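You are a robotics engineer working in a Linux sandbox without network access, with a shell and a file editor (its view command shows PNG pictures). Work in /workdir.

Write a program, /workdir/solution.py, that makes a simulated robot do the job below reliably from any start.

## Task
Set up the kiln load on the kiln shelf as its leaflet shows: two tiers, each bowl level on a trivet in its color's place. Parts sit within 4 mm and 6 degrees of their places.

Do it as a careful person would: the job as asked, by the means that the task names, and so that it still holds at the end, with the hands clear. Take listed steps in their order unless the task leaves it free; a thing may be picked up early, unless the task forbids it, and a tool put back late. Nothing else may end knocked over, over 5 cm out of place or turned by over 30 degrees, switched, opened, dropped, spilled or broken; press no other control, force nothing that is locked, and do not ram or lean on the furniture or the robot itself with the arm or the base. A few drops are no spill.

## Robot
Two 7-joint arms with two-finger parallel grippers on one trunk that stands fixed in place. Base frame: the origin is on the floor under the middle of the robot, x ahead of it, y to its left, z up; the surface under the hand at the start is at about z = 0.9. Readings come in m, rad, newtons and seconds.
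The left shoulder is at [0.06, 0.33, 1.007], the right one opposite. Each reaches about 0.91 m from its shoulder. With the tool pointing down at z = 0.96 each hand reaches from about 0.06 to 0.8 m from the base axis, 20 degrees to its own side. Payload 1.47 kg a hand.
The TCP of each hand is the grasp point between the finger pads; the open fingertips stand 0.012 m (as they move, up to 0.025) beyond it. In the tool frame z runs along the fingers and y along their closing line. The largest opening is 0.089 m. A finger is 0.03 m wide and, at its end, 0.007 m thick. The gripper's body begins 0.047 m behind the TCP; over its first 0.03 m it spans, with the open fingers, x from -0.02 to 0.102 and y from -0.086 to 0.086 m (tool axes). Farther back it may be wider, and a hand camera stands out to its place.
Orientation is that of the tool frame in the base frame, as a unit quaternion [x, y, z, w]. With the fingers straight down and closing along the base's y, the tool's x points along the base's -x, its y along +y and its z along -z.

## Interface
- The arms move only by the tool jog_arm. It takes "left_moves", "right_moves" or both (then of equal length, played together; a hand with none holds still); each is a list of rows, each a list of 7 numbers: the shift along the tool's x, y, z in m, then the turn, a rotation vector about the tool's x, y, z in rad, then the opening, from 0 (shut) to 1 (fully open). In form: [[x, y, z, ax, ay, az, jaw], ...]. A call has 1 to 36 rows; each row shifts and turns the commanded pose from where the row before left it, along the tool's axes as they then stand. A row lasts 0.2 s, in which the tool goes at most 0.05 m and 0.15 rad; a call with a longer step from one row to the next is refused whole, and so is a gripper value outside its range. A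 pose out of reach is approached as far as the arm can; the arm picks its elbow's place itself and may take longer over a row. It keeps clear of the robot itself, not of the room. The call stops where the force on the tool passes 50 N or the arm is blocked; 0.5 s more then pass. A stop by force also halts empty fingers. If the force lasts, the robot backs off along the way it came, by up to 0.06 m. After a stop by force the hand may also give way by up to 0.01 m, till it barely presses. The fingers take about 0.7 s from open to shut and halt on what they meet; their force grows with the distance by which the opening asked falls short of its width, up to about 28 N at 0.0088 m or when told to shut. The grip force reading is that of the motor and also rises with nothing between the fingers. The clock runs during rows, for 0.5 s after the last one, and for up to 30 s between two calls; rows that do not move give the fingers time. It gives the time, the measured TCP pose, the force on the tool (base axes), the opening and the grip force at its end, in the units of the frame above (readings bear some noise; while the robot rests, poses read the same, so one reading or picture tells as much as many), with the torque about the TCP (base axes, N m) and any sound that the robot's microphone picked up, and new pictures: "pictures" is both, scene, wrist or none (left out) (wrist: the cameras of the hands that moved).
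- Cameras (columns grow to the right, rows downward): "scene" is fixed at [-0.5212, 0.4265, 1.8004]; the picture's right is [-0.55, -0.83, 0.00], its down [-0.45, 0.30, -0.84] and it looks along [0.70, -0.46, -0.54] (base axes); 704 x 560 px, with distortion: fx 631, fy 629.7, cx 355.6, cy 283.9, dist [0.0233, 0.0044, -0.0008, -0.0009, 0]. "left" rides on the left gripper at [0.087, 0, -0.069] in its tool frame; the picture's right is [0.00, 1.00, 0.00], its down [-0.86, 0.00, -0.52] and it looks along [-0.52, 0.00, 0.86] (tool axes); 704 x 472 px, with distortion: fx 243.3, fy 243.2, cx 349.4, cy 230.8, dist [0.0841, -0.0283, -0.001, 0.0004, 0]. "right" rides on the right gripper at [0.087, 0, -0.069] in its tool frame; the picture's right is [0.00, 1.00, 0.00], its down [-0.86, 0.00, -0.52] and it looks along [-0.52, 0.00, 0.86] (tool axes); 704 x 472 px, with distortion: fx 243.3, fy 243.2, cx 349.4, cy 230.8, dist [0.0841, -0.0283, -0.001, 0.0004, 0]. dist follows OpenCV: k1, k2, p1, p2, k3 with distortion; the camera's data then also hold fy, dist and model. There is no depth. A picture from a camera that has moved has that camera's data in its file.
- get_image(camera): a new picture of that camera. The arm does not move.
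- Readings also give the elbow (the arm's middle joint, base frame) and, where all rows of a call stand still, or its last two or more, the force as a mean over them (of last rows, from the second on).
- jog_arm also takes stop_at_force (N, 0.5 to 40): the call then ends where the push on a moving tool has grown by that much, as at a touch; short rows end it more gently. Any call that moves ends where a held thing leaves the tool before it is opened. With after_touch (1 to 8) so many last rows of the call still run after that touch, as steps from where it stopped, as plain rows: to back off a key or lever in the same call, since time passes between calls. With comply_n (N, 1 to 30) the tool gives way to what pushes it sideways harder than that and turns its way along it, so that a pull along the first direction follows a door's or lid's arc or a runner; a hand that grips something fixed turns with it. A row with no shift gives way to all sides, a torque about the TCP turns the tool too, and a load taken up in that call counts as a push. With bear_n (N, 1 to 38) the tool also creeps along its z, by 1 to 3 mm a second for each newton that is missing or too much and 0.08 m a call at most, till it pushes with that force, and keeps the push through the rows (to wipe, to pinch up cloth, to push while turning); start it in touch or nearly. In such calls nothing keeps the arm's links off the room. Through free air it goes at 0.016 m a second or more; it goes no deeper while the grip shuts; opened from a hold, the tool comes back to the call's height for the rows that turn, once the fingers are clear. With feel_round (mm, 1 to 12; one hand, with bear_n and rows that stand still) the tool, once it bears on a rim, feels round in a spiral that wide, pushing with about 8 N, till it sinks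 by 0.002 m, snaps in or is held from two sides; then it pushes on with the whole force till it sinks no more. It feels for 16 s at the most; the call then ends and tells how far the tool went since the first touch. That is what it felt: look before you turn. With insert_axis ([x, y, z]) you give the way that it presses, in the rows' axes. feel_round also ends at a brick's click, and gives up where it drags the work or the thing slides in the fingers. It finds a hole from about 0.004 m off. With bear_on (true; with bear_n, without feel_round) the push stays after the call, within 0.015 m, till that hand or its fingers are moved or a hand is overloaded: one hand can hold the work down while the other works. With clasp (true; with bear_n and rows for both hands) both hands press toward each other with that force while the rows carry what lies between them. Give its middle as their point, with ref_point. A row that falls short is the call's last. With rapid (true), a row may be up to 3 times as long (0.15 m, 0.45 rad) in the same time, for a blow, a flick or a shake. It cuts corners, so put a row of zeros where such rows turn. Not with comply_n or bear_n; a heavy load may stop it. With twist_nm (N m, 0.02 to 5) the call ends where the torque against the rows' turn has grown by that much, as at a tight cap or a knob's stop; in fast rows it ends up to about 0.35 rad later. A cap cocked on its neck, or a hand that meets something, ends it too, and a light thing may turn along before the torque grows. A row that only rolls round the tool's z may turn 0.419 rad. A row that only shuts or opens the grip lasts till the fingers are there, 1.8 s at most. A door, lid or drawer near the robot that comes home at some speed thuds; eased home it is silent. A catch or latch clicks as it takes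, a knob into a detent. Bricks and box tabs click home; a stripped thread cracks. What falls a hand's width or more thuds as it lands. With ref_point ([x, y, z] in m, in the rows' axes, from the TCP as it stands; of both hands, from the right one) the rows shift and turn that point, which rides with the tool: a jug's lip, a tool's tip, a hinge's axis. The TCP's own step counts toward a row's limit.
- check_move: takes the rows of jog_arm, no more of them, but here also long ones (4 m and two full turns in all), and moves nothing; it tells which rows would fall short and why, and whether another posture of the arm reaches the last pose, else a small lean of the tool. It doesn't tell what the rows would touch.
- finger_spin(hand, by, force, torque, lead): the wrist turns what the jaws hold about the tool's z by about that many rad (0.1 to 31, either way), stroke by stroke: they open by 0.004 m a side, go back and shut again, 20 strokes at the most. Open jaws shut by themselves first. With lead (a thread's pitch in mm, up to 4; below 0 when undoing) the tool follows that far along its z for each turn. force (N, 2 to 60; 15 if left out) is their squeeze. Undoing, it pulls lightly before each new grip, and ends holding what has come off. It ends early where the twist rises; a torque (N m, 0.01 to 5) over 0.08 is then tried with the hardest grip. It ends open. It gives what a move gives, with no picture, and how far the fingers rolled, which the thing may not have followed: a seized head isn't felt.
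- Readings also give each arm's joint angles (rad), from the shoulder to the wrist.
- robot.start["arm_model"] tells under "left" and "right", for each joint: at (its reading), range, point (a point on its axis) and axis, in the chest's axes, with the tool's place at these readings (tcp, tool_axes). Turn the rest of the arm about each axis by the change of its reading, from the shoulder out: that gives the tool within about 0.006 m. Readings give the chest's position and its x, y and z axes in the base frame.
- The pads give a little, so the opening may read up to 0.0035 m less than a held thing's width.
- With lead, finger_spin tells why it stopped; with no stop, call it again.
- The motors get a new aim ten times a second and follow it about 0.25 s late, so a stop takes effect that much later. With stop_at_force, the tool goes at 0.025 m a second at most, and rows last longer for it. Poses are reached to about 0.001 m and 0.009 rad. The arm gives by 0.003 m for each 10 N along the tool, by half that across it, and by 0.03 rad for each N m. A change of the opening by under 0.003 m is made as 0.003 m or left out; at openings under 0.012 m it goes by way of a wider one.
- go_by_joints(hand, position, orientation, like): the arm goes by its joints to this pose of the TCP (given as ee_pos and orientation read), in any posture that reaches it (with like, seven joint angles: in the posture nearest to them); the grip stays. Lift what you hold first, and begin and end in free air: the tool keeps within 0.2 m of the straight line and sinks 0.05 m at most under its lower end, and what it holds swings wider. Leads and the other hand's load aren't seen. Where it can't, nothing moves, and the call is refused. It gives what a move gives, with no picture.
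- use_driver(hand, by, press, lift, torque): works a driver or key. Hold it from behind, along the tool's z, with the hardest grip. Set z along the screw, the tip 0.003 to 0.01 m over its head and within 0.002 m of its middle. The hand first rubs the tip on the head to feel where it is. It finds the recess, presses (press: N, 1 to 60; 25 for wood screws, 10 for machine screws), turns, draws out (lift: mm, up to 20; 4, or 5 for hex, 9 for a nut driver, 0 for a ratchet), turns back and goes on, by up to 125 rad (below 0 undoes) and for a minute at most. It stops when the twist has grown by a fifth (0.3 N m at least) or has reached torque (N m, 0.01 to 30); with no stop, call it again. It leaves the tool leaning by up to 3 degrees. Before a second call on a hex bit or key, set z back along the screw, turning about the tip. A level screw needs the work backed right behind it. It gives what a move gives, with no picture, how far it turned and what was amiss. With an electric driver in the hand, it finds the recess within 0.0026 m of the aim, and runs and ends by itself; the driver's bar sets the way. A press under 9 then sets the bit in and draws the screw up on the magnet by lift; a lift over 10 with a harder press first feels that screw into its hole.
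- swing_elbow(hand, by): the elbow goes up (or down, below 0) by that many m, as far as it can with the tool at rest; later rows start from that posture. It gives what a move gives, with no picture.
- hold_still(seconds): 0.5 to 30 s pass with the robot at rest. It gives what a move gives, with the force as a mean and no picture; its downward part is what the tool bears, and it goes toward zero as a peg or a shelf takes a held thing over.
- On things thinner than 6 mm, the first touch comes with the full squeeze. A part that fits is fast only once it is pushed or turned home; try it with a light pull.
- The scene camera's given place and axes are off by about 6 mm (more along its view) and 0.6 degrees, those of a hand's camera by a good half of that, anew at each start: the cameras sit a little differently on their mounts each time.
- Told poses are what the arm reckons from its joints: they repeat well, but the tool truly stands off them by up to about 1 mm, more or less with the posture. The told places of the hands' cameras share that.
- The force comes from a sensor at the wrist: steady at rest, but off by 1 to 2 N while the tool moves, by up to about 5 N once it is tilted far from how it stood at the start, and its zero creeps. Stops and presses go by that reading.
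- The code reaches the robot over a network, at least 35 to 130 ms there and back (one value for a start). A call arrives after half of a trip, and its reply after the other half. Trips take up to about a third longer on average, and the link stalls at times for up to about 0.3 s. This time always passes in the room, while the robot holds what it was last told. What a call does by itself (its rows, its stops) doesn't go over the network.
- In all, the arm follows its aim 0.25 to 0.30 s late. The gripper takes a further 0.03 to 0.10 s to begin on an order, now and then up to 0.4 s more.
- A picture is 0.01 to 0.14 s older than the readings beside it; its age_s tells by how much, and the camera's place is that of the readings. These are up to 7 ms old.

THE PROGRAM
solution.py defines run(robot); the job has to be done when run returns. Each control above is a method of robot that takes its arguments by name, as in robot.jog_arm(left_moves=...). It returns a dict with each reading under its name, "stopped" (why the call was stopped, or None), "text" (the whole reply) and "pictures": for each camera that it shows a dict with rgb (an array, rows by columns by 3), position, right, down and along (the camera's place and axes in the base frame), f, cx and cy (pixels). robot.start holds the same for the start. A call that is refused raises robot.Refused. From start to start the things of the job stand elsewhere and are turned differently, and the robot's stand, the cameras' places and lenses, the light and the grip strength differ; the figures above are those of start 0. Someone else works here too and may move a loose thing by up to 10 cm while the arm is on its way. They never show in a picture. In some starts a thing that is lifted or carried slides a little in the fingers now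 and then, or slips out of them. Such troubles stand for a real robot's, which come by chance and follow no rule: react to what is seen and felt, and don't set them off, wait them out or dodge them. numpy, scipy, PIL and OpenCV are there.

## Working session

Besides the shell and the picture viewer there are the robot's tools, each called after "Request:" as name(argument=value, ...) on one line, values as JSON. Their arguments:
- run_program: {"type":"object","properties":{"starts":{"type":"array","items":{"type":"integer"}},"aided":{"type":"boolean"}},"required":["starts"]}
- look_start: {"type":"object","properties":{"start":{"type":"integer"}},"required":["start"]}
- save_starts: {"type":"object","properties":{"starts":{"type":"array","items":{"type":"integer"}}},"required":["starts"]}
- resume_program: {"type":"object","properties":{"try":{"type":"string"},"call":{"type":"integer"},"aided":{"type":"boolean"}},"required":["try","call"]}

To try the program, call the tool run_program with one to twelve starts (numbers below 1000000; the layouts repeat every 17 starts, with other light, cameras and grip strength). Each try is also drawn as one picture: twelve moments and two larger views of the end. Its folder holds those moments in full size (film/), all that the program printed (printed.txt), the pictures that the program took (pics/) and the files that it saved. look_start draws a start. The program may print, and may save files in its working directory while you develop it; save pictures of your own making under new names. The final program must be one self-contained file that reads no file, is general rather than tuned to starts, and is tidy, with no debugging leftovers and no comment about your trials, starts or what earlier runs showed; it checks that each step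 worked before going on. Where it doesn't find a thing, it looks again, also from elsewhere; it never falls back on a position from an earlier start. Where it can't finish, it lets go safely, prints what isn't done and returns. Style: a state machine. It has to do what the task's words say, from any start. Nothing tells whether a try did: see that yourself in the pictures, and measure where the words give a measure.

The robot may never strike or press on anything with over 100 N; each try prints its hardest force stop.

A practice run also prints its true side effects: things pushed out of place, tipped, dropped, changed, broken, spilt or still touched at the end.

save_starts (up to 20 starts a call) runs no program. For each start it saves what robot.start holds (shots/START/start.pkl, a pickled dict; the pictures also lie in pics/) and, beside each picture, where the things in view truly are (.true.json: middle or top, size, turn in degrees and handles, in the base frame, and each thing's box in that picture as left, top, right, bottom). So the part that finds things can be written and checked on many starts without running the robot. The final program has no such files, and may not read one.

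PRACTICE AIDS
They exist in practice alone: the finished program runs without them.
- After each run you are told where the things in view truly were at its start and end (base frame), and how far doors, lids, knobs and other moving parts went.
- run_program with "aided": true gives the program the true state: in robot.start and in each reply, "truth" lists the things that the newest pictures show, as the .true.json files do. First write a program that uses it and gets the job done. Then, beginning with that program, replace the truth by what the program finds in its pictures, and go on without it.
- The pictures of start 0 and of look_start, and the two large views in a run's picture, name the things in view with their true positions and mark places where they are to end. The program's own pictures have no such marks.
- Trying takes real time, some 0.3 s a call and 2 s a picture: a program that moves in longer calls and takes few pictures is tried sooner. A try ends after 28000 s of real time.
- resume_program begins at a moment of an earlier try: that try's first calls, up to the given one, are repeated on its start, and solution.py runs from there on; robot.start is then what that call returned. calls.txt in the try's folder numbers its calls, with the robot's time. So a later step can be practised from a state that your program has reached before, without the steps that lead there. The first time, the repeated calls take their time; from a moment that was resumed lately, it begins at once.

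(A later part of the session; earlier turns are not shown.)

```bash
cd /workdir; for s in 13 15 10 2; do echo "== $s"; grep -E 'INSPECT|VACATE|STOP|LOST|ASIDE|found|views|SLID' runs/015_start$s/log.txt | cut -c1-140 | head -40; done; grep -h -B14 'post does not sink' runs/015_start15/log.txt runs/015_start2/log.txt | cut -c1-170
```

```text
== 13
   74 21 views 63 spots 22 things [[-0.1, -0.4, -9.9, 4.0, -3.1, -0.1], [1.0, 0.2, -1.8, -0.7, 0.1, 2.0]]
  266 INSPECT [ 0.458 -0.073  0.929] right 4
  308 INSPECT [ 0.394 -0.064  0.929] right 4
  308   VACATE blue bowl
  341 INSPECT [ 0.393 -0.064  0.929] right 4
  456 INSPECT [ 0.42  -0.1    0.907] left 4
  540 INSPECT [ 0.414 -0.149  0.976] right 4
  676 INSPECT [ 0.42  -0.101  0.96 ] right 4
== 15
   78 21 views 62 spots 22 things [[-0.0, 0.9, -0.6, -0.7, 1.7, -0.7], [-0.3, -0.9, 5.4, 0.2, 2.2, -3.8]]
  107 INSPECT [ 0.286 -0.139  0.91 ] right 4
   found trivet  0.91 [ 0.299 -0.075  0.91 ] tilt 0 from [ 0.286 -0.139  0.91 ]
  191 INSPECT [ 0.461 -0.09   0.921] right 4
  464 STOP set_down: the post does not sink home
  468   SLID
  503 INSPECT [0.458 0.166 0.927] left 4
  515   SLID
  566 STOP set_down: the post does not sink home
  569   SLID
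  596 INSPECT [0.459 0.164 0.927] left 4
  636 INSPECT [ 0.43  -0.056  0.907] left 4
  822   SLID
  846 INSPECT [ 0.455 -0.011  0.984] right 4
  846   VACATE white bowl
  890 INSPECT [ 0.455 -0.017  0.984] left 4
  903 INSPECT [ 0.43  -0.055  0.96 ] left 4
== 10
   80 21 views 126 spots 22 things [[-0.3, -1.5, -6.4, 1.2, 3.7, 8.1], [0.3, -0.4, -8.8, 2.1, -1.9, 2.4]]
  154 INSPECT [ 0.51  -0.095  0.921] right 4
  262 INSPECT [ 0.578 -0.097  0.929] right 4
  303 STOP carry: stopped in row 17 (right hand): the held thing left the tool; the commanded pose is now the measured one
  322 INSPECT [ 0.622 -0.175  0.91 ] right 4
   found bowl green 0.93 [ 0.647 -0.247  0.92 ] tilt 0 from [ 0.622 -0.175  0.91 ]
  365 INSPECT [ 0.578 -0.03   0.929] right 4
  365   VACATE green bowl
  405 INSPECT [ 0.581 -0.032  0.929] right 4
  405   VACATE green bowl
  445 INSPECT [ 0.574 -0.027  0.929] right 4
  466   SLID
  601 INSPECT [ 0.543 -0.062  0.907] right 4
  674 STOP set_down: the deck does not sink home
  702 INSPECT [ 0.604 -0.258  0.905] right 4
  716 INSPECT [ 0.543 -0.062  0.907] right 4
  920 INSPECT [ 0.543 -0.061  0.96 ] right 4
== 2
   78 21 views 122 spots 22 things [[0.8, 3.0, -4.5, -5.1, 5.0, -0.5], [-2.0, 3.8, -1.0, -0.8, 1.9, 0.9]]
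  150 INSPECT [ 0.543 -0.227  0.921] right 4
  237 INSPECT [ 0.549 -0.157  0.929] right 4
  254   SLID
  277 INSPECT [ 0.544 -0.226  0.929] right 4
  367   SLID
  408 STOP set_down: the post does not sink home
  435 INSPECT [ 0.379 -0.315  0.927] right 4
   review post  0.24 [-5.4 -1.8 0.0|-0.0 0.0 0.0]  LOST
  546 INSPECT [ 0.399 -0.38   0.911] right 4
  564 INSPECT [ 0.74  -0.068  0.937] right 4
  678 INSPECT [ 0.415 -0.452  0.911] right 4
   found post  0.70 [ 0.393 -0.316  0.911] tilt 90 from [ 0.379 -0.315  0.927]
  690 ASIDE post [ 0.38 -0.31] tilt 90>0 right cost 8.7 [ 0.42  -0.323] pitch -0.70 0.87
  729 INSPECT [ 0.379 -0.314  0.928] right 4
  762   SLID
  812 INSPECT [ 0.514 -0.19   0.907] right 4
  912 INSPECT [ 0.495 -0.147  0.975] right 4
 1003 INSPECT [ 0.496 -0.149  0.983] right 4
 1020   SLID
 1046 INSPECT [ 0.514 -0.191  0.96 ] right 4
  394 front right post right cost 0.5 [0.458 0.165] pitch 0.15 0.15
  400   hover 0.64 [0.6 -0.6 -0.0|-0.0 -0.0 0.0] T<-1.2 0.5 0.0|14.0 t0>
  405   shut 21.5 0.60 [-0.3 0.2 0.6|-0.2 0.4 -0.2] free [0.2 -0.0 -0.1|-0.2 -0.0 0.0] T<-1.8 -0.1 0.0|14.0 t1>
  409   base shelf 0.72 [0.8 0.5 -0.0|-0.0 -0.0 0.1] T<-0.2 -0.8 -0.2|-0.1 t0>
  409   held 21.5 0.74 [0.4 -0.1 -0.4|0.1 -0.4 -0.0] T<-1.2 -0.6 -0.1|14.3 t1>
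  416   touch True [-0.3 0.0 2.7|-0.4 0.1 0.1] [-0.5, 0.0, -0.1] T<-1.7 -0.2 2.8|13.9 t1>
  422   touch True [1.8 -0.3 2.4|-0.4 0.2 0.2] [-0.2, -0.1, 0.8] T<-0.8 -0.4 -0.2|14.9 t1>
  428   touch True [-1.8 -0.6 7.3|-0.4 0.2 0.2] [-0.3, -0.1, 0.9] T<-3.9 -0.7 4.8|14.9 t1>
  435   touch True [1.3 0.9 2.5|-0.0 -0.1 -0.1] [0.1, 0.2, 0.6] T<-1.5 0.8 -0.2|14.9 t1>
  440   touch True [-0.4 -1.0 6.7|0.1 -0.2 -0.1] [-0.5, -0.2, 0.4] T<-2.9 -0.9 3.8|14.9 t1>
  447   touch True [1.7 -1.0 2.3|0.1 -0.2 -0.1] [-0.1, -0.1, 0.6] T<-1.0 -1.4 -0.2|14.9 t1>
  452   touch True [-0.3 0.7 6.4|-0.0 -0.2 -0.1] [-0.5, 0.3, 0.4] T<-2.7 0.0 3.8|14.9 t1>
  458   touch True [2.5 0.4 4.8|-0.0 -0.1 -0.1] [0.5, 0.2, -0.2] T<0.4 0.4 2.8|14.9 t1>
  464   touch True [-3.1 -0.2 7.3|-0.0 -0.2 -0.1] [-0.1, -0.1, 0.4] T<-5.9 -0.3 4.8|14.9 t1>
  464 STOP set_down: the post does not sink home
--
  507   hover 0.69 [-2.6 -0.6 -0.0|-0.0 -0.0 0.0] T<1.0 -0.5 0.0|45.0 t0>
  511   shut 21.1 0.65 [0.0 0.0 -0.1|0.1 -0.1 0.1] free [2.3 0.2 -0.7|0.4 -1.3 0.0] T<1.1 0.0 0.0|45.0 t1>
  515   base shelf 0.71 [0.5 0.3 -0.0|0.0 0.0 -0.0] T<-0.7 -1.0 -0.2|-0.0 t0>
  515   held 21.1 0.58 [3.9 0.5 -3.6|0.1 -1.8 -0.0] T<0.4 0.3 0.3|45.1 t1>
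  515   SLID
  520   touch True [-1.4 -0.2 6.7|0.0 0.2 -0.1] [-0.1, -0.9, 0.9] T<3.0 -0.2 2.8|45.0 t2>
  526   touch True [1.4 -0.7 8.3|0.0 0.2 0.0] [-0.2, 0.0, 0.9] T<5.3 -0.5 4.8|45.0 t2>
  532   touch True [-2.0 -0.0 3.1|-0.0 0.1 0.0] [-0.1, -0.3, 1.1] T<2.1 -0.5 -0.2|45.0 t2>
  538   touch True [1.1 0.5 8.1|-0.0 0.1 0.0] [-0.2, -0.2, 0.9] T<5.9 0.7 4.8|45.0 t2>
  543   touch True [-1.4 -1.3 6.9|-0.0 0.1 0.0] [-0.2, -0.6, 1.0] T<3.3 -1.2 3.8|45.0 t2>
  548   touch True [0.6 -1.5 7.9|-0.0 0.1 0.0] [0.0, -0.1, 0.9] T<4.6 -1.8 4.8|45.0 t2>
  554   touch True [-1.0 2.0 8.0|0.4 -0.2 -0.5] [0.2, -0.1, 0.7] T<3.7 1.1 4.8|45.0 t2>
  559   touch True [2.0 -0.1 8.0|-0.1 0.1 0.2] [-0.1, -0.1, 0.8] T<6.2 -0.2 4.8|45.0 t2>
  566   touch True [-3.5 0.1 3.1|-0.1 0.1 0.2] [0.4, -0.2, 0.7] T<0.8 0.1 -0.2|45.0 t2>
  566 STOP set_down: the post does not sink home
--
  359   hover 0.60 [-0.5 0.6 -0.0|-0.0 0.0 -0.0] T<-0.1 -0.2 0.0|50.0 t0>
  363   shut 21.6 0.62 [0.2 0.3 -0.5|-0.2 -0.1 -0.0] free [1.7 -0.4 -0.8|-0.5 -0.8 -0.0] T<-0.3 -0.5 0.0|50.0 t1>
  367   base shelf 0.65 [0.2 0.4 0.0|0.0 -0.0 0.0] T<-0.2 -0.3 0.0|0.3 t0>
  367   held 21.3 0.12 [-3.2 -1.2 -0.6|-0.9 5.2 0.1] T<0.2 0.2 -11.7|45.2 t1>
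  367   SLID
  372   touch True [-0.8 0.1 16.3|-0.1 0.1 0.1] [0.8, -0.1, 1.1] T<0.9 0.2 2.0|45.3 t8>
  376   touch True [-0.2 -0.3 16.0|-0.5 0.1 0.1] [0.7, 0.0, 0.6] T<2.8 0.9 2.0|45.3 t11>
  381   touch True [-3.7 0.1 14.9|-0.1 0.3 -0.0] [0.1, 0.0, 0.9] T<0.6 1.1 1.0|45.3 t15>
  386   touch True [-0.4 1.0 15.7|0.2 0.3 -0.1] [0.3, -0.2, 0.6] T<3.7 1.2 2.0|44.3 t15>
  390   touch True [-1.7 -0.8 15.1|-0.1 0.4 -0.1] [0.3, -0.5, 0.7] T<3.2 -0.0 1.0|44.3 t16>
  394   touch True [-1.6 -0.9 15.0|-0.1 0.6 0.1] [0.6, -0.9, 1.2] T<4.5 -0.6 1.0|44.3 t18>
  399   touch True [-2.8 0.8 14.7|-0.5 0.5 0.2] [0.5, 0.3, 0.6] T<3.7 1.2 1.0|44.3 t21>
  404   touch True [2.1 -0.2 15.6|0.1 -0.2 0.1] [0.1, -0.2, 0.7] T<8.5 -0.1 2.0|44.3 t21>
  408   touch True [-4.1 -0.0 13.9|-0.1 0.4 0.1] [1.3, 0.2, 0.9] T<3.2 -0.0 1.0|43.3 t23>
  408 STOP set_down: the post does not sink home
```

```bash
cd /workdir && wc -l src/*.py && cat src/g_job.py
```

```text
   94 src/a_head.py
  232 src/b_shapes.py
  459 src/c_see.py
  116 src/d_world.py
  142 src/e_arm.py
  173 src/f_plan.py
  647 src/g_job.py
 1863 total


# ------------------------------------------------------------------------------------------------
# What is known about the counter
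# ------------------------------------------------------------------------------------------------

COUNTER = (0.2, 0.86, -0.82, 0.52)
SURE_RATING = 0.72
SHIFT_ALLOWED, TURN_ALLOWED = 3 * MM, 0.07


class World:
    """The things where they were last seen, and the spots of the counter that take a part."""

    def __init__(self):
        self.things, self.spots = [], []

    def all_of(self, kind):
        return [thing for thing in self.things if thing.kind == kind]

    def the(self, kind):
        return self.all_of(kind)[0]

    def parts(self):
        return [thing for thing in self.things if thing.kind in COUNTS]

    def seen(self, but=None):
        return [thing for thing in self.things if thing is not but and not thing.lost]

    def open_places(self):
        filled = [thing.place for thing in self.things]
        return [place for place in PLAN if place not in filled]

    def goal_of(self, place):
        return self.the(place.base).pose @ place.pose

    def shift(self, base, pose):
        """Note a new pose of a thing; what is placed on it goes along."""
        change = pose @ inverse(base.pose)
        base.pose = pose
        for thing in self.things:
            if thing.place and thing.place.base == base.kind:
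                self.shift(thing, change @ thing.pose)
        return change

    def fills(self, part, place, share=1.0):
        """Whether a part stands level in a place, within a share of the error that is allowed."""
        off = inverse(self.goal_of(place)) @ part.pose
        turned = abs(wrap(heading(off), PERIODS[part.kind])) if part.kind in PERIODS else 0
        return (part.upright and np.hypot(*off[:2, 3]) < share * SHIFT_ALLOWED and abs(off[2, 3]) < SHIFT_ALLOWED
                and turned < share * TURN_ALLOWED)

    def over(self, thing):
        """The decks and bowls that lie over a thing."""
        reach = {"deck": 1.3 * DECK_HALF, "bowl": 12 * MM * (thing.kind == "trivet")}
        return [part for part in self.seen(but=thing) if part.kind in reach
                and part.middle[2] > thing.middle[2] + 4 * MM
                and np.linalg.norm((part.middle - thing.middle)[:2]) < reach[part.kind]]

    def vacate(self, part):
        """Note that a part has to move, and with it all that is placed on it or over it."""
        part.place = None
        for other in self.parts():
            if other.place and (other.place.base == part.kind or other in self.over(part)):
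                self.vacate(other)

    def floor_at(self, point, but):
        flat = Obstacles(thing for thing in self.seen(but) if thing.kind not in RESTS)
        return TABLE + flat.lift(np.array([[*point[:2], TABLE]]), 0)

    def is_free(self, kind, pose):
        """Whether a thing could stand on the counter at a pose without being inside another."""
        return Obstacles(self.seen()).clearance(apply(pose, 0.4 * body(kind))) > 0

    def could_be(self, thing, pose, views):
        """Whether a pose that the pictures suggest for a lost thing is possible."""
        centre, points = middle(thing.kind, pose), apply(pose, body(thing.kind))
        twins = [other for other in self.seen(but=thing) if other.kind == thing.kind]
        floor, low = self.floor_at(centre, but=thing), points[:, 2].min()
        at_rest = min(abs(tilt(pose) - abs(lean)) for lean in RESTS.get(thing.kind, [0])) < LEANING
        borne = (at_rest and low < floor + 3 * MM) or Obstacles(self.seen(but=thing)).clearance(points) < 3 * MM
        showing = views_of(thing.kind, pose, views)
        return (borne and centre[2] > floor + 3 * MM and low > TABLE - 3 * MM and len(showing) > 1
                and all(np.linalg.norm(twin.middle - centre) > 17 * MM for twin in twins)
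                and (thing.kind != "bowl" or colour_of(pose, showing) == thing.colour))

    def hide_jar(self, views):
        for jar, view in product(self.all_of("jar"), views):
            view.hide(apply(jar.pose, body("jar")))

    def note_shelf(self, views, cameras):
        """Find the shelf, and learn from it how the cameras sit."""
        guesses = candidates(PATTERNS["shelf"], views, COUNTER, TABLE, 1)
        showing = views_of("shelf", guesses[0], views, most=len(views)) if guesses else []
        if not showing:
            return False
        _, pose = refine("shelf", calibrate(guesses[0], showing, cameras), showing)
        pose = calibrate(pose, showing, cameras)
        if rate("shelf", [pose], showing)[0] < LEAST_RATING["shelf"]:
            return False
        counter = np.array(list(product(np.arange(0.36, 0.8, 0.02), np.arange(-0.7, 0.4, 0.02), [TABLE])))
        for camera in cameras:
            camera.grey = np.median(np.vstack([tints(view, counter[view.covers(counter)]) for view in views
                                               if view.camera is camera and view.covers(counter).any()]), 0)
        for view in views:
            view.update()
        self.things.append(Thing("shelf", pose))
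        return True

    def note_loose(self, views):
        """Add the things on the counter that are not known yet, and the spots between them."""
        if not self.all_of("leaflet") and (pose := find_leaflet(views)) is not None:
            self.things.append(Thing("leaflet", pose))
        for kind, count in {"jar": 1, **COUNTS}.items():
            if len(self.all_of(kind)) == count:
                continue
            self.hide_jar(views)
            for rating, pose in find(kind, views, COUNTER, TABLE, 2 * count + 2):
                colour = colour_of(pose, views_of(kind, pose, views)) if kind == "bowl" else None
                if kind == "bowl" and colour in [thing.colour for thing in self.things]:
                    continue
                if len(self.all_of(kind)) < count and self.is_free(kind, pose):
                    self.things.append(Thing(kind, pose, colour))
                    self.spots += [pose[:3, 3]] * (kind in COUNTS)
        if self.spots:
            low, high = np.min(self.spots, 0) - 0.06, np.max(self.spots, 0) + 0.06
            self.spots += bare_spots(views, (low[0], high[0], low[1], high[1]))

    def review(self, views, spot):
        """Measure the things round a spot anew, and note those that are gone."""
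        for thing in sorted(self.seen(), key=lambda thing: thing.pose[2, 3]):
            if thing.kind not in CLOSE_RATING or self.over(thing):
                continue
            showing = views_of(thing.kind, thing.pose, views)
            if len(showing) > 2 and np.linalg.norm((thing.middle - spot)[:2]) < 0.14:
                rating, pose = measure(thing.kind, thing.pose, showing)
                thing.lost = rating < CLOSE_RATING[thing.kind]
                print('   review', thing.kind, thing.colour or '', '%.2f' % rating, fmt(inverse(thing.pose) @ pose), 'off ' + fmt(inverse(self.goal_of(thing.place)) @ pose) if thing.place else '', 'LOST' * int(thing.lost), file=LOG)  # DEV
                if not thing.lost:
                    self.shift(thing, pose)

    def sightings(self, thing, views, area):
        """Rounds of ratings and poses for a lost thing: first at rest on a floor, then leaning."""
        kind = thing.kind
        floors = [TABLE] + [base.pose[2, 3] + HEIGHTS[base.kind] for base in self.seen(but=thing)
                            if base.kind in ("shelf", "deck") and kind in RESTS]
        own = [self.goal_of(thing.place)[2, 3]] if thing.place else []
        found = [each for floor in floors + own for each in find(kind, views, area, floor, 8)]
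        if kind not in RESTS:
            yield found
            return

        def hints(height, most):
            for floor in floors:
                guesses = [guess for guess in candidates(FALLEN_PATTERNS[kind], views, area, floor + height, 40)
                           if self.floor_at(guess[:3, 3], but=thing) < floor + 4 * MM + height
                           and (floor == TABLE or self.floor_at(guess[:3, 3], but=thing) > floor - 4 * MM)
                           and len(views_of(kind, guess, views)) > 1
                           and all(other.kind != kind or np.linalg.norm(other.middle - guess[:3, 3] - 0.01 * UP) > 0.015
                                   for other in self.seen(but=thing))]
                yield from ((guess[:3, 3], views_of(kind, guess, views, most=4)) for guess in guesses[:most])

        yield found + [find_resting(kind, point, point[2], showing) for point, showing in hints(0, 6)]
        near = Obstacles(self.seen(but=thing))
        for height in (5 * MM, 18 * MM):
            yield [find_leaning(kind, point + 11 * MM * UP, showing) for point, showing in hints(height, 4)
                   if near.clearance(point[None]) < 0.028]

    def guesses(self, thing, views, area):
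        """Ratings and possible poses for a lost thing, the best first."""
        possible, penalty = [], 0.0
        for found in self.sightings(thing, views, area):
            for rating, pose in found: print('     hyp', thing.kind, '%.2f' % rating, np.round(middle(thing.kind, pose), 3), 'tilt %.0f' % np.degrees(tilt(pose)), self.could_be(thing, pose, views), file=LOG) if rating > .5 else 0  # DEV
            possible += [(rating - penalty, pose) for rating, pose in found
                         if rating > 0.75 * CLOSE_RATING[thing.kind] and self.could_be(thing, pose, views)]
            if any(rating > SURE_RATING for rating, _ in possible):
                break
            penalty = 0.04
        return sorted(possible, key=lambda each: -each[0])

    def relocate(self, thing, views, spot):
        """Seek a lost thing in pictures from close round a spot."""
        guesses = self.guesses(thing, views, (spot[0] - 0.2, spot[0] + 0.2, spot[1] - 0.2, spot[1] + 0.2))
        if guesses and guesses[0][0] > CLOSE_RATING[thing.kind]:
            _, pose = measure(thing.kind, guesses[0][1], views_of(thing.kind, guesses[0][1], views))
            if thing.kind == "post" and pose[2, 2] < 0:
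                pose = pose @ frame(POST_HEIGHT * UP, attitude(0, np.pi))
            print('   found', thing.kind, thing.colour or '', '%.2f' % guesses[0][0], np.round(middle(thing.kind, pose), 3), 'tilt %.0f' % np.degrees(tilt(pose)), 'from', np.round(thing.middle, 3), file=LOG)  # DEV
            thing.lost = False
            self.shift(thing, pose)

    def free_spots(self, part):
        """The best spots to set a part down, as pairs of cost and point."""
        shape = body("deck") if part.kind == "deck" else np.vstack([circle(r, 0, 12, ANY)[:, :3] for r in (0.01, 0.03)])
        others, shelf = Obstacles(self.seen(but=part)), self.the("shelf").middle
        costs = [(2 * shortfall(others.clearance(spot + shape), 8 * MM, 0.03) + 3 * np.linalg.norm(spot - part.middle)
                  + 4 * np.linalg.norm(spot - shelf), spot) for spot in self.spots]
        best = []
        for cost, spot in sorted(costs, key=lambda each: each[0]):
            if cost < np.inf and len(best) < 8 and all(np.linalg.norm(spot - other) > 0.05 for _, other in best):
                best.append((cost, spot))
        return best


# ------------------------------------------------------------------------------------------------
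# The job
# ------------------------------------------------------------------------------------------------

SURVEY_HEIGHT = 1.12
LEFTWARD, RIGHTWARD = np.pi / 2, -np.pi / 2
# Stops of each hand: x, y, yaw and pitch.
SURVEY_STOPS = {
    "left": [(0.55, 0.30, LEFTWARD, 0), (0.40, 0.37, LEFTWARD, 0), (0.40, 0.17, LEFTWARD, 0),
             (0.40, -0.03, LEFTWARD, 0), (0.46, 0.05, 3.0, -0.35), (0.53, 0.0, RIGHTWARD, 0),
             (0.55, 0.18, RIGHTWARD, 0), (0.55, 0.37, RIGHTWARD, 0), (0.31, 0.13, RIGHTWARD, 0),
             (0.30, 0.33, RIGHTWARD, 0)],
    "right": [(0.48, -0.72, LEFTWARD, 0), (0.54, -0.62, LEFTWARD, 0), (0.58, -0.47, LEFTWARD, 0),
              (0.59, -0.32, LEFTWARD, 0), (0.57, -0.17, LEFTWARD, 0), (0.43, -0.08, 3.3, -0.3),
              (0.46, -0.05, 0, 0.3), (0.38, -0.03, RIGHTWARD, 0), (0.46, -0.20, RIGHTWARD, 0),
              (0.52, -0.37, RIGHTWARD, 0), (0.52, -0.54, RIGHTWARD, 0)]}
SURVEY_OFFSETS = ((0, 0, 0), (-0.06, 0.06, 0), (-0.03, -0.04, -0.03))
IN_HAND = np.array([2 * MM, 0.7 * MM, 2 * MM, 0.01, 0.05, 0.01])
# Where to feel for a hole that a part has missed, along and across the fingers' pads.
PROBES = MM * np.array([(0, 0), (1.4, 0), (-1.4, 0), (0.7, 1.2), (-0.7, -1.2), (0.7, -1.2), (-0.7, 1.2), (3, 0), (-3, 0)])
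MOST_TRIES = 16


class State(Enum):
    SURVEY = auto()      # find every thing
    CHOOSE = auto()      # plan the next transfer
    APPROACH = auto()    # stop over the part and look
    GRASP = auto()
    CARRY = auto()       # stop over the goal and look
    SET_DOWN = auto()
    CHECK = auto()       # look at the part from above
    INSPECT = auto()     # look at a spot from all sides
    SEARCH = auto()      # look all over the counter for what is lost
    RECOVER = auto()     # get the hand clear after a move that was stopped
    FINISH = auto()
    END = auto()


class Job:
    def __init__(self, robot):
        self.robot = robot
        self.arms = [Arm(robot, "left"), Arm(robot, "right")]
        self.world = World()
        self.tries = dict.fromkeys(PLAN, 0)
        self.task = None        # the transfer under way
        self.held = None        # the part's pose in the tool frame, while it is held
        self.pictured = None    # the same, as a free fit saw it at the grasp
        self.spot = None        # where to inspect
        self.inspected = False  # whether the load was inspected since a part was last set down
        self.leads = []         # the spots still to inspect for a lost thing
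        self.ruled_out = []     # the spots that were inspected for it in vain
        self.troubles = self.searches = 0

    def run(self):
        state = State.SURVEY
        while state is not State.END:
            try:
                state = getattr(self, state.name.lower())()
            except (Stopped, self.robot.Refused) as trouble:
                print(f"{state.name.lower()} was stopped: {str(trouble)[:60]}")  # DEV
                self.note(f"STOP {state.name.lower()}: {str(trouble)[:150]}")  # DEV
                self.troubles += 1
                given_up = State.END if state is State.FINISH else State.FINISH
                state = given_up if state is State.FINISH or self.troubles > 3 * MOST_TRIES else State.RECOVER

    def note(self, *what):  # DEV
        print('%5.0f' % max(arm.reply['t'] for arm in self.arms), *what, file=LOG)  # DEV

    def true(self, arm, kind, pose):  # DEV
        ts = [t for t in arm.reply.get('truth') or [] if t['name'].split()[-1] == kind]  # DEV
< truncated lines 284-376 >
...rkable(self, options):
        """The cheapest of the transfers that has clear routes and that the robot can reach."""
        for task in sorted(options, key=lambda option: option.cost)[:60]:
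            arm, opening = task.arm, APPROACH[task.part.kind]
            pick, put = task.source @ task.grip, task.goal @ task.grip
            there = self.way(arm, arm.aim, raised(pick, HOVER), opening)
            back = there and self.way(arm, pick, raised(put, HOVER), opening, task.part, inverse(task.grip))
            if not back:
                continue
            self.make_room(arm)
            if arm.can_follow(there + [pick] + back + [put]):
                return task
            if not arm.parked:
                self.park(arm)
                return self.first_workable(options)
        return None

    def to_place(self, parts, place):
        goal = self.world.goal_of(place)
        goals = [(0, like_poses(place.kind, goal, seat=goal))]
        return self.first_workable([task for part in parts
                                    for task in transfers(self.arms, self.world.things, part, goals, place)])

    def to_counter(self, part):
        """A transfer to a free spot that leaves a part as nearly upright as one grasp can."""
        yaws = [heading(part.pose)] if part.kind == "deck" else ALL_ROUND
        spots = self.world.free_spots(part)
        for lean in RIGHTING[part.kind]:
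            goals = [(cost, [resting(part.kind, attitude(yaw, lean), *spot[:2], TABLE) for yaw in yaws])
                     for cost, spot in spots]
            if task := self.first_workable(list(transfers(self.arms, self.world.things, part, goals, None))):
                return task
        return None

    def plans(self, place, fitting):
        """Transfers that lead to filling a place, the most direct first; None for one that is not possible."""
        strays = [part for part in self.world.parts() if part.stray]
        wanted = [max(strays, key=lambda part: part.middle[2])] if strays else fitting
        if len(strays) < 2:
            yield self.to_place([part for part in wanted if part in fitting], place)
        yield from map(self.to_counter, wanted)
        gaps = {part: Obstacles([part]).clearance(apply(wanted[0].pose, body(wanted[0].kind)))
                for part in self.world.parts() if part is not wanted[0] and not self.world.over(part)}
        yield from (self.to_counter(part) for part in sorted(gaps, key=gaps.get)
                    if gaps[part] < 0.03 and part.kind != "deck")

    # -- states ----------------------------------------------------------------------------------

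    def survey(self):
        world, views = self.world, []
        for arm in reversed(self.arms):
            arm.unwind(self.parking(arm, arm.sign * -1.5))
            arm.parked = True
        for offset in SURVEY_OFFSETS:
            views += self.tour(offset)
            if world.things or world.note_shelf(views, [arm.camera for arm in self.arms]):
                world.note_loose(views)
            self.note(len(views), 'views', len(world.spots), 'spots', len(world.things), 'things', [np.round(arm.camera.mount * 1000, 1).tolist() for arm in self.arms])  # DEV
            if len(world.things) == len(PLAN) + 3:
                break
        return State.CHOOSE if world.things else State.FINISH

    def choose(self):
        world, self.task = self.world, None
        place = next(iter(world.open_places()), None)
        if (place is None or place.kind == "deck") and not self.inspected:
            self.spot, self.inspected = world.the("shelf" if place else "deck").middle, True
            return State.INSPECT
        if place is None or self.tries[place] == MOST_TRIES:
            return State.FINISH
        self.tries[place] += 1
        fitting = [part for part in world.all_of(place.kind) if part.place is None and part.colour == place.colour]
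        if not fitting:
            return State.SEARCH
        self.task = next(filter(None, self.plans(place, fitting)), None)
        if self.task is None:
            print(f"There is no way to bring the {place.name} to its place.")
            return State.FINISH
        t = self.task; pitch = lambda T: np.arcsin((T[:3, 2] @ [np.cos(tool_yaw(T)), np.sin(tool_yaw(T)), 0]))  # DEV
        self.note(place.name if t.place else 'ASIDE %s %s tilt %.0f>%.0f' % (t.part.kind, np.round(t.goal[:2, 3], 2), np.degrees(tilt(t.source)), np.degrees(tilt(t.goal))), t.arm.side, 'cost %.1f' % t.cost, np.round(t.source[:2, 3], 3), 'pitch %.2f %.2f' % (pitch(t.source @ t.grip), pitch(t.goal @ t.grip)))  # DEV
        return State.APPROACH

    def doubt(self, thing):
        """A thing is not where it should be: look round there."""
        thing.lost, self.spot = True, thing.middle
        return State.INSPECT

    def approach(self):
        task, part = self.task, self.task.part
        self.travel(task.arm, raised(task.source @ task.grip, HOVER), APPROACH[part.kind])
        view = task.arm.look()
        rating, pose = sight(part.kind, task.source, [view])
        self.note('  hover %.2f' % rating, fmt(inverse(task.source) @ pose), self.true(task.arm, part.kind, pose))  # DEV
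        if (rating < 0.8 * LEAST_RATING[part.kind] or apart(pose, task.source) > 5 * MM
                or (part.colour and colour_of(pose, [view]) not in (part.colour, None))):
            part.misses.append(task.source @ task.grip)
            return self.doubt(part)
        part.pose = task.source = pose
        return State.GRASP

    def grasp(self):
        """Go down by feel, shut the fingers and note how the part lies between them."""
        task, arm, kind = self.task, self.task.arm, self.task.part.kind
        tool = task.source @ task.grip
        self.world.vacate(task.part)
        task.part.misses.append(tool)
        arm.move([arm.true_to(raised(tool, HOVER - 8 * MM))])
        if arm.feel(arm.true_to(tool), force=6, pace=5 * MM) and arm.pose[2, 3] > tool[2, 3] + 2 * MM:
            raise Stopped("the fingers met something")
        arm.grip(0.0)
        if not band(arm.opening, *WIDTHS[kind]):
            raise Stopped(f"the fingers shut to {arm.opening / MM:.1f} mm")
        task.part.misses.clear()
        view = arm.look()
        pose = fit(kind, task.source, [view], ON_SUPPORT, reaches=(5, 3, 2, 1))
        self.held = inverse(arm.pose) @ pose
        self.pictured = self.in_hand(view)
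        self.note('  shut %.1f' % (arm.opening / MM), '%.2f' % rate(kind, [pose], [view])[0], fmt(task.grip @ self.held), 'free', fmt(inverse(self.held) @ self.pictured), self.true(arm, kind, pose))  # DEV
        return State.CARRY

    def in_hand(self, view):
        """The held part's pose in the tool frame, as a picture shows it."""
        return inverse(view.tool) @ fit(self.task.part.kind, view.tool @ self.held, [view], IN_HAND,
                                        view.tool[:3, :3], reaches=(6, 4, 2, 1.5, 1))

    def holding(self):
        return self.held is not None and band(self.task.arm.opening, *WIDTHS[self.task.part.kind])

    def carry(self):
        """Bring the part over its goal, then measure both the goal and the part in the hand."""
        task, arm, kind = self.task, self.task.arm, self.task.part.kind
        self.travel(arm, raised(task.goal @ inverse(self.held), 0.025))
        view = arm.look()
        if not self.holding():
            raise Stopped(f"the {kind} has slipped out")
        if task.place and kind != "deck":
            change = self.follow_base(task.place, view)
            if change is None:
                self.world.the(task.place.base).lost = True
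                raise Stopped(f"the {task.place.base} is not where it was")
            task.goal = change @ task.goal
        pictured = self.in_hand(view)
        slide = pictured @ inverse(self.pictured)
        self.note('  held %.1f' % (arm.opening / MM), '%.2f' % rate(kind, [arm.pose @ pictured], [view])[0], fmt(slide), self.true(arm, kind, arm.pose @ self.held))  # DEV
        if kind == "deck" or np.linalg.norm(slide[:3, 3]) > 2.5 * MM or tilt(slide) > 0.12:
            self.note('  SLID') if kind != 'deck' else 0  # DEV
            self.held, self.pictured = slide @ self.held, pictured
        return State.SET_DOWN

    def set_down(self):
        """Lower the part till it touches, and let go. A post or the deck first has to sink home."""
        task, arm, kind = self.task, self.task.arm, self.task.part.kind
        has_hole = task.place and kind in ("post", "deck")
        for probe in PROBES if has_hole else PROBES[:1]:
            tool = task.goal @ inverse(self.held)
            tool[:2, 3] += level(yaw=tool_yaw(tool))[:2, :2] @ probe
            if probe.any():
                arm.move([raised(arm.aim, 4 * MM)])
            for height in (0.012, 0.012) if probe.any() else (0.02, 0.013, 0.012):
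                arm.move([arm.true_to(raised(tool, height))], pace=0.01)
            touched = arm.feel(arm.true_to(raised(tool, -5 * MM)), force=3, pace=0.8 * MM)
            self.note('  touch', touched, fmt(inverse(task.goal) @ arm.pose @ self.held), arm.reply[arm.side + '_wrist_force'], self.true(arm, kind, task.goal))  # DEV
            if not self.holding():
                raise Stopped(f"the {kind} has slipped out")
            home = touched and arm.pose[2, 3] - tool[2, 3] < 2 * MM
            if home:
                break
        if has_hole and not home:
            raise Stopped(f"the {kind} does not sink home")
        self.let_go()
        if task.place and home:
            return State.CHECK
        task.part.place, self.spot = task.place, task.part.middle
        return State.INSPECT

    def let_go(self):
        task, arm = self.task, self.task.arm
        task.part.pose, self.held, self.inspected = task.goal, None, False
        arm.grip(RELEASE[task.part.kind])
        arm.move([raised(arm.aim, HOVER)], pace=0.015)

    def check(self):
        task, part = self.task, self.task.part
        view = task.arm.look()
        if part.kind != "deck" and (change := self.follow_base(task.place, view)) is not None:
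            task.goal = change @ task.goal
        rating, part.pose = sight(part.kind, task.goal, [view])
        self.note('  check %.2f' % rating, fmt(inverse(task.goal) @ part.pose), self.true(task.arm, part.kind, part.pose))  # DEV
        part.place, self.spot = task.place, part.middle
        good = rating > 0.9 * LEAST_RATING[part.kind] and self.world.fills(part, task.place, share=0.8)
        return State.CHOOSE if good else State.INSPECT

    def inspect(self):
        world, spot, self.task = self.world, self.spot, None
        (_, poses), arm = min(((self.circuit(arm, spot), arm) for arm in self.arms), key=lambda each: each[0][0])
        views = self.pictures_from(arm, poses)
        self.note('INSPECT', np.round(spot, 3), arm.side, len(views))  # DEV
        for t in world.things:  # DEV
            if t.lost: self.note('  truth', [(x['name'].split()[-1], x['centre'], x['tilt']) for x in arm.reply.get('truth') or [] if x['name'].split()[-1] == t.kind and np.linalg.norm(np.array(x['centre']) - t.middle) < .16])  # DEV
        import pickle; pickle.dump((world.things, spot, [a.camera.__dict__ for a in self.arms], [(v.told, v.tool, v.opening, v.focal, v.centre, v.dist, np.uint8(v.rgb)) for v in views], arm.side), open('insp%03d.pkl' % arm.reply['t'], 'wb')) if any(t.lost for t in world.things) and 0 else 0  # DEV
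        world.review(views, spot)
        for thing in world.things:
            if thing.lost:
                world.relocate(thing, views, spot)
        if any(thing.lost for thing in world.things):
            self.ruled_out.append(spot)
            return State.SEARCH
        self.searches, self.leads, self.ruled_out = 0, [], []
        for part in world.parts():
            if part.place and not world.fills(part, part.place):
                self.note('  VACATE', part.place.name)  # DEV
                world.vacate(part)
        return State.CHOOSE

    def search(self):
        world = self.world
        if self.leads:
            self.spot = self.leads.pop(0)
            return State.INSPECT
        if self.searches == len(SURVEY_OFFSETS):
            print("A thing that the job needs is not to be found.")
            return State.FINISH
        views = self.tour(SURVEY_OFFSETS[self.searches])
        self.searches += 1
        self.note('SEARCH')  # DEV
        lost = next((thing for thing in world.things if thing.lost), None)
        if lost is None:
            world.note_loose(views)
            return State.CHOOSE
        for _, pose in world.guesses(lost, views, COUNTER):
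            spot = middle(lost.kind, pose)
            if len(self.leads) < 2 and all(np.linalg.norm(spot - other) > 0.04 for other in self.ruled_out + self.leads):
                self.leads.append(spot)
        return State.SEARCH

    def recover(self):
        """Take a part that is still held back to where it was; else get the hand clear and look round."""
        task = self.task
        if task is None:
            for arm in self.arms:
                if not arm.parked:
                    arm.move([raised(arm.aim, 0.02)])
                    self.park(arm)
            return State.CHOOSE if self.world.things else State.SURVEY
        arm, part = task.arm, task.part
        self.note('  recover', np.round(arm.pose[:3, 3], 3), arm.opening)  # DEV
        if self.holding():
            task.setbacks += 1
            task.goal, task.place = task.source, None
            return State.CARRY if task.setbacks < 5 else State.FINISH
        if self.held is not None:
            x, y, _ = middle(part.kind, arm.pose @ self.held)
            part.pose = resting(part.kind, level(yaw=heading(part.pose))[:3, :3], x, y, self.world.floor_at((x, y), part))
        self.task = self.held = None
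        part.lost, self.spot = True, part.middle
        arm.grip(APPROACH[part.kind])
        arm.move([raised(arm.aim, HOVER)], pace=0.015)
        return State.INSPECT

    def finish(self):
        """Set down what is held, get the hands clear and tell what is left."""
        left = [place.name for place in self.world.open_places()]
        print("Not done: " + ", ".join(left) if left else "The kiln load is set up.")
        if self.holding():
            arm = self.task.arm
            drop = lowest(self.task.part.kind, arm.pose @ self.held) - TABLE + 5 * MM
            arm.feel(raised(arm.aim, -drop), force=3, pace=2 * MM)
            self.let_go()
        for arm in self.arms:
            if not arm.parked:
                self.park(arm)
        return State.END


def fmt(T):  # DEV
    return '[%.1f %.1f %.1f|%.1f %.1f %.1f]' % (*(T[:3, 3] / MM), *np.degrees(Rotation.from_matrix(T[:3, :3]).as_rotvec()))  # DEV


def run(robot):
    global RNG; RNG = np.random.default_rng(int(np.sum(robot.start['pictures']['left']['rgb'][::7, ::7], dtype=int)) + int(DROP * 1000))  # DEV
    Job(robot).run()
```

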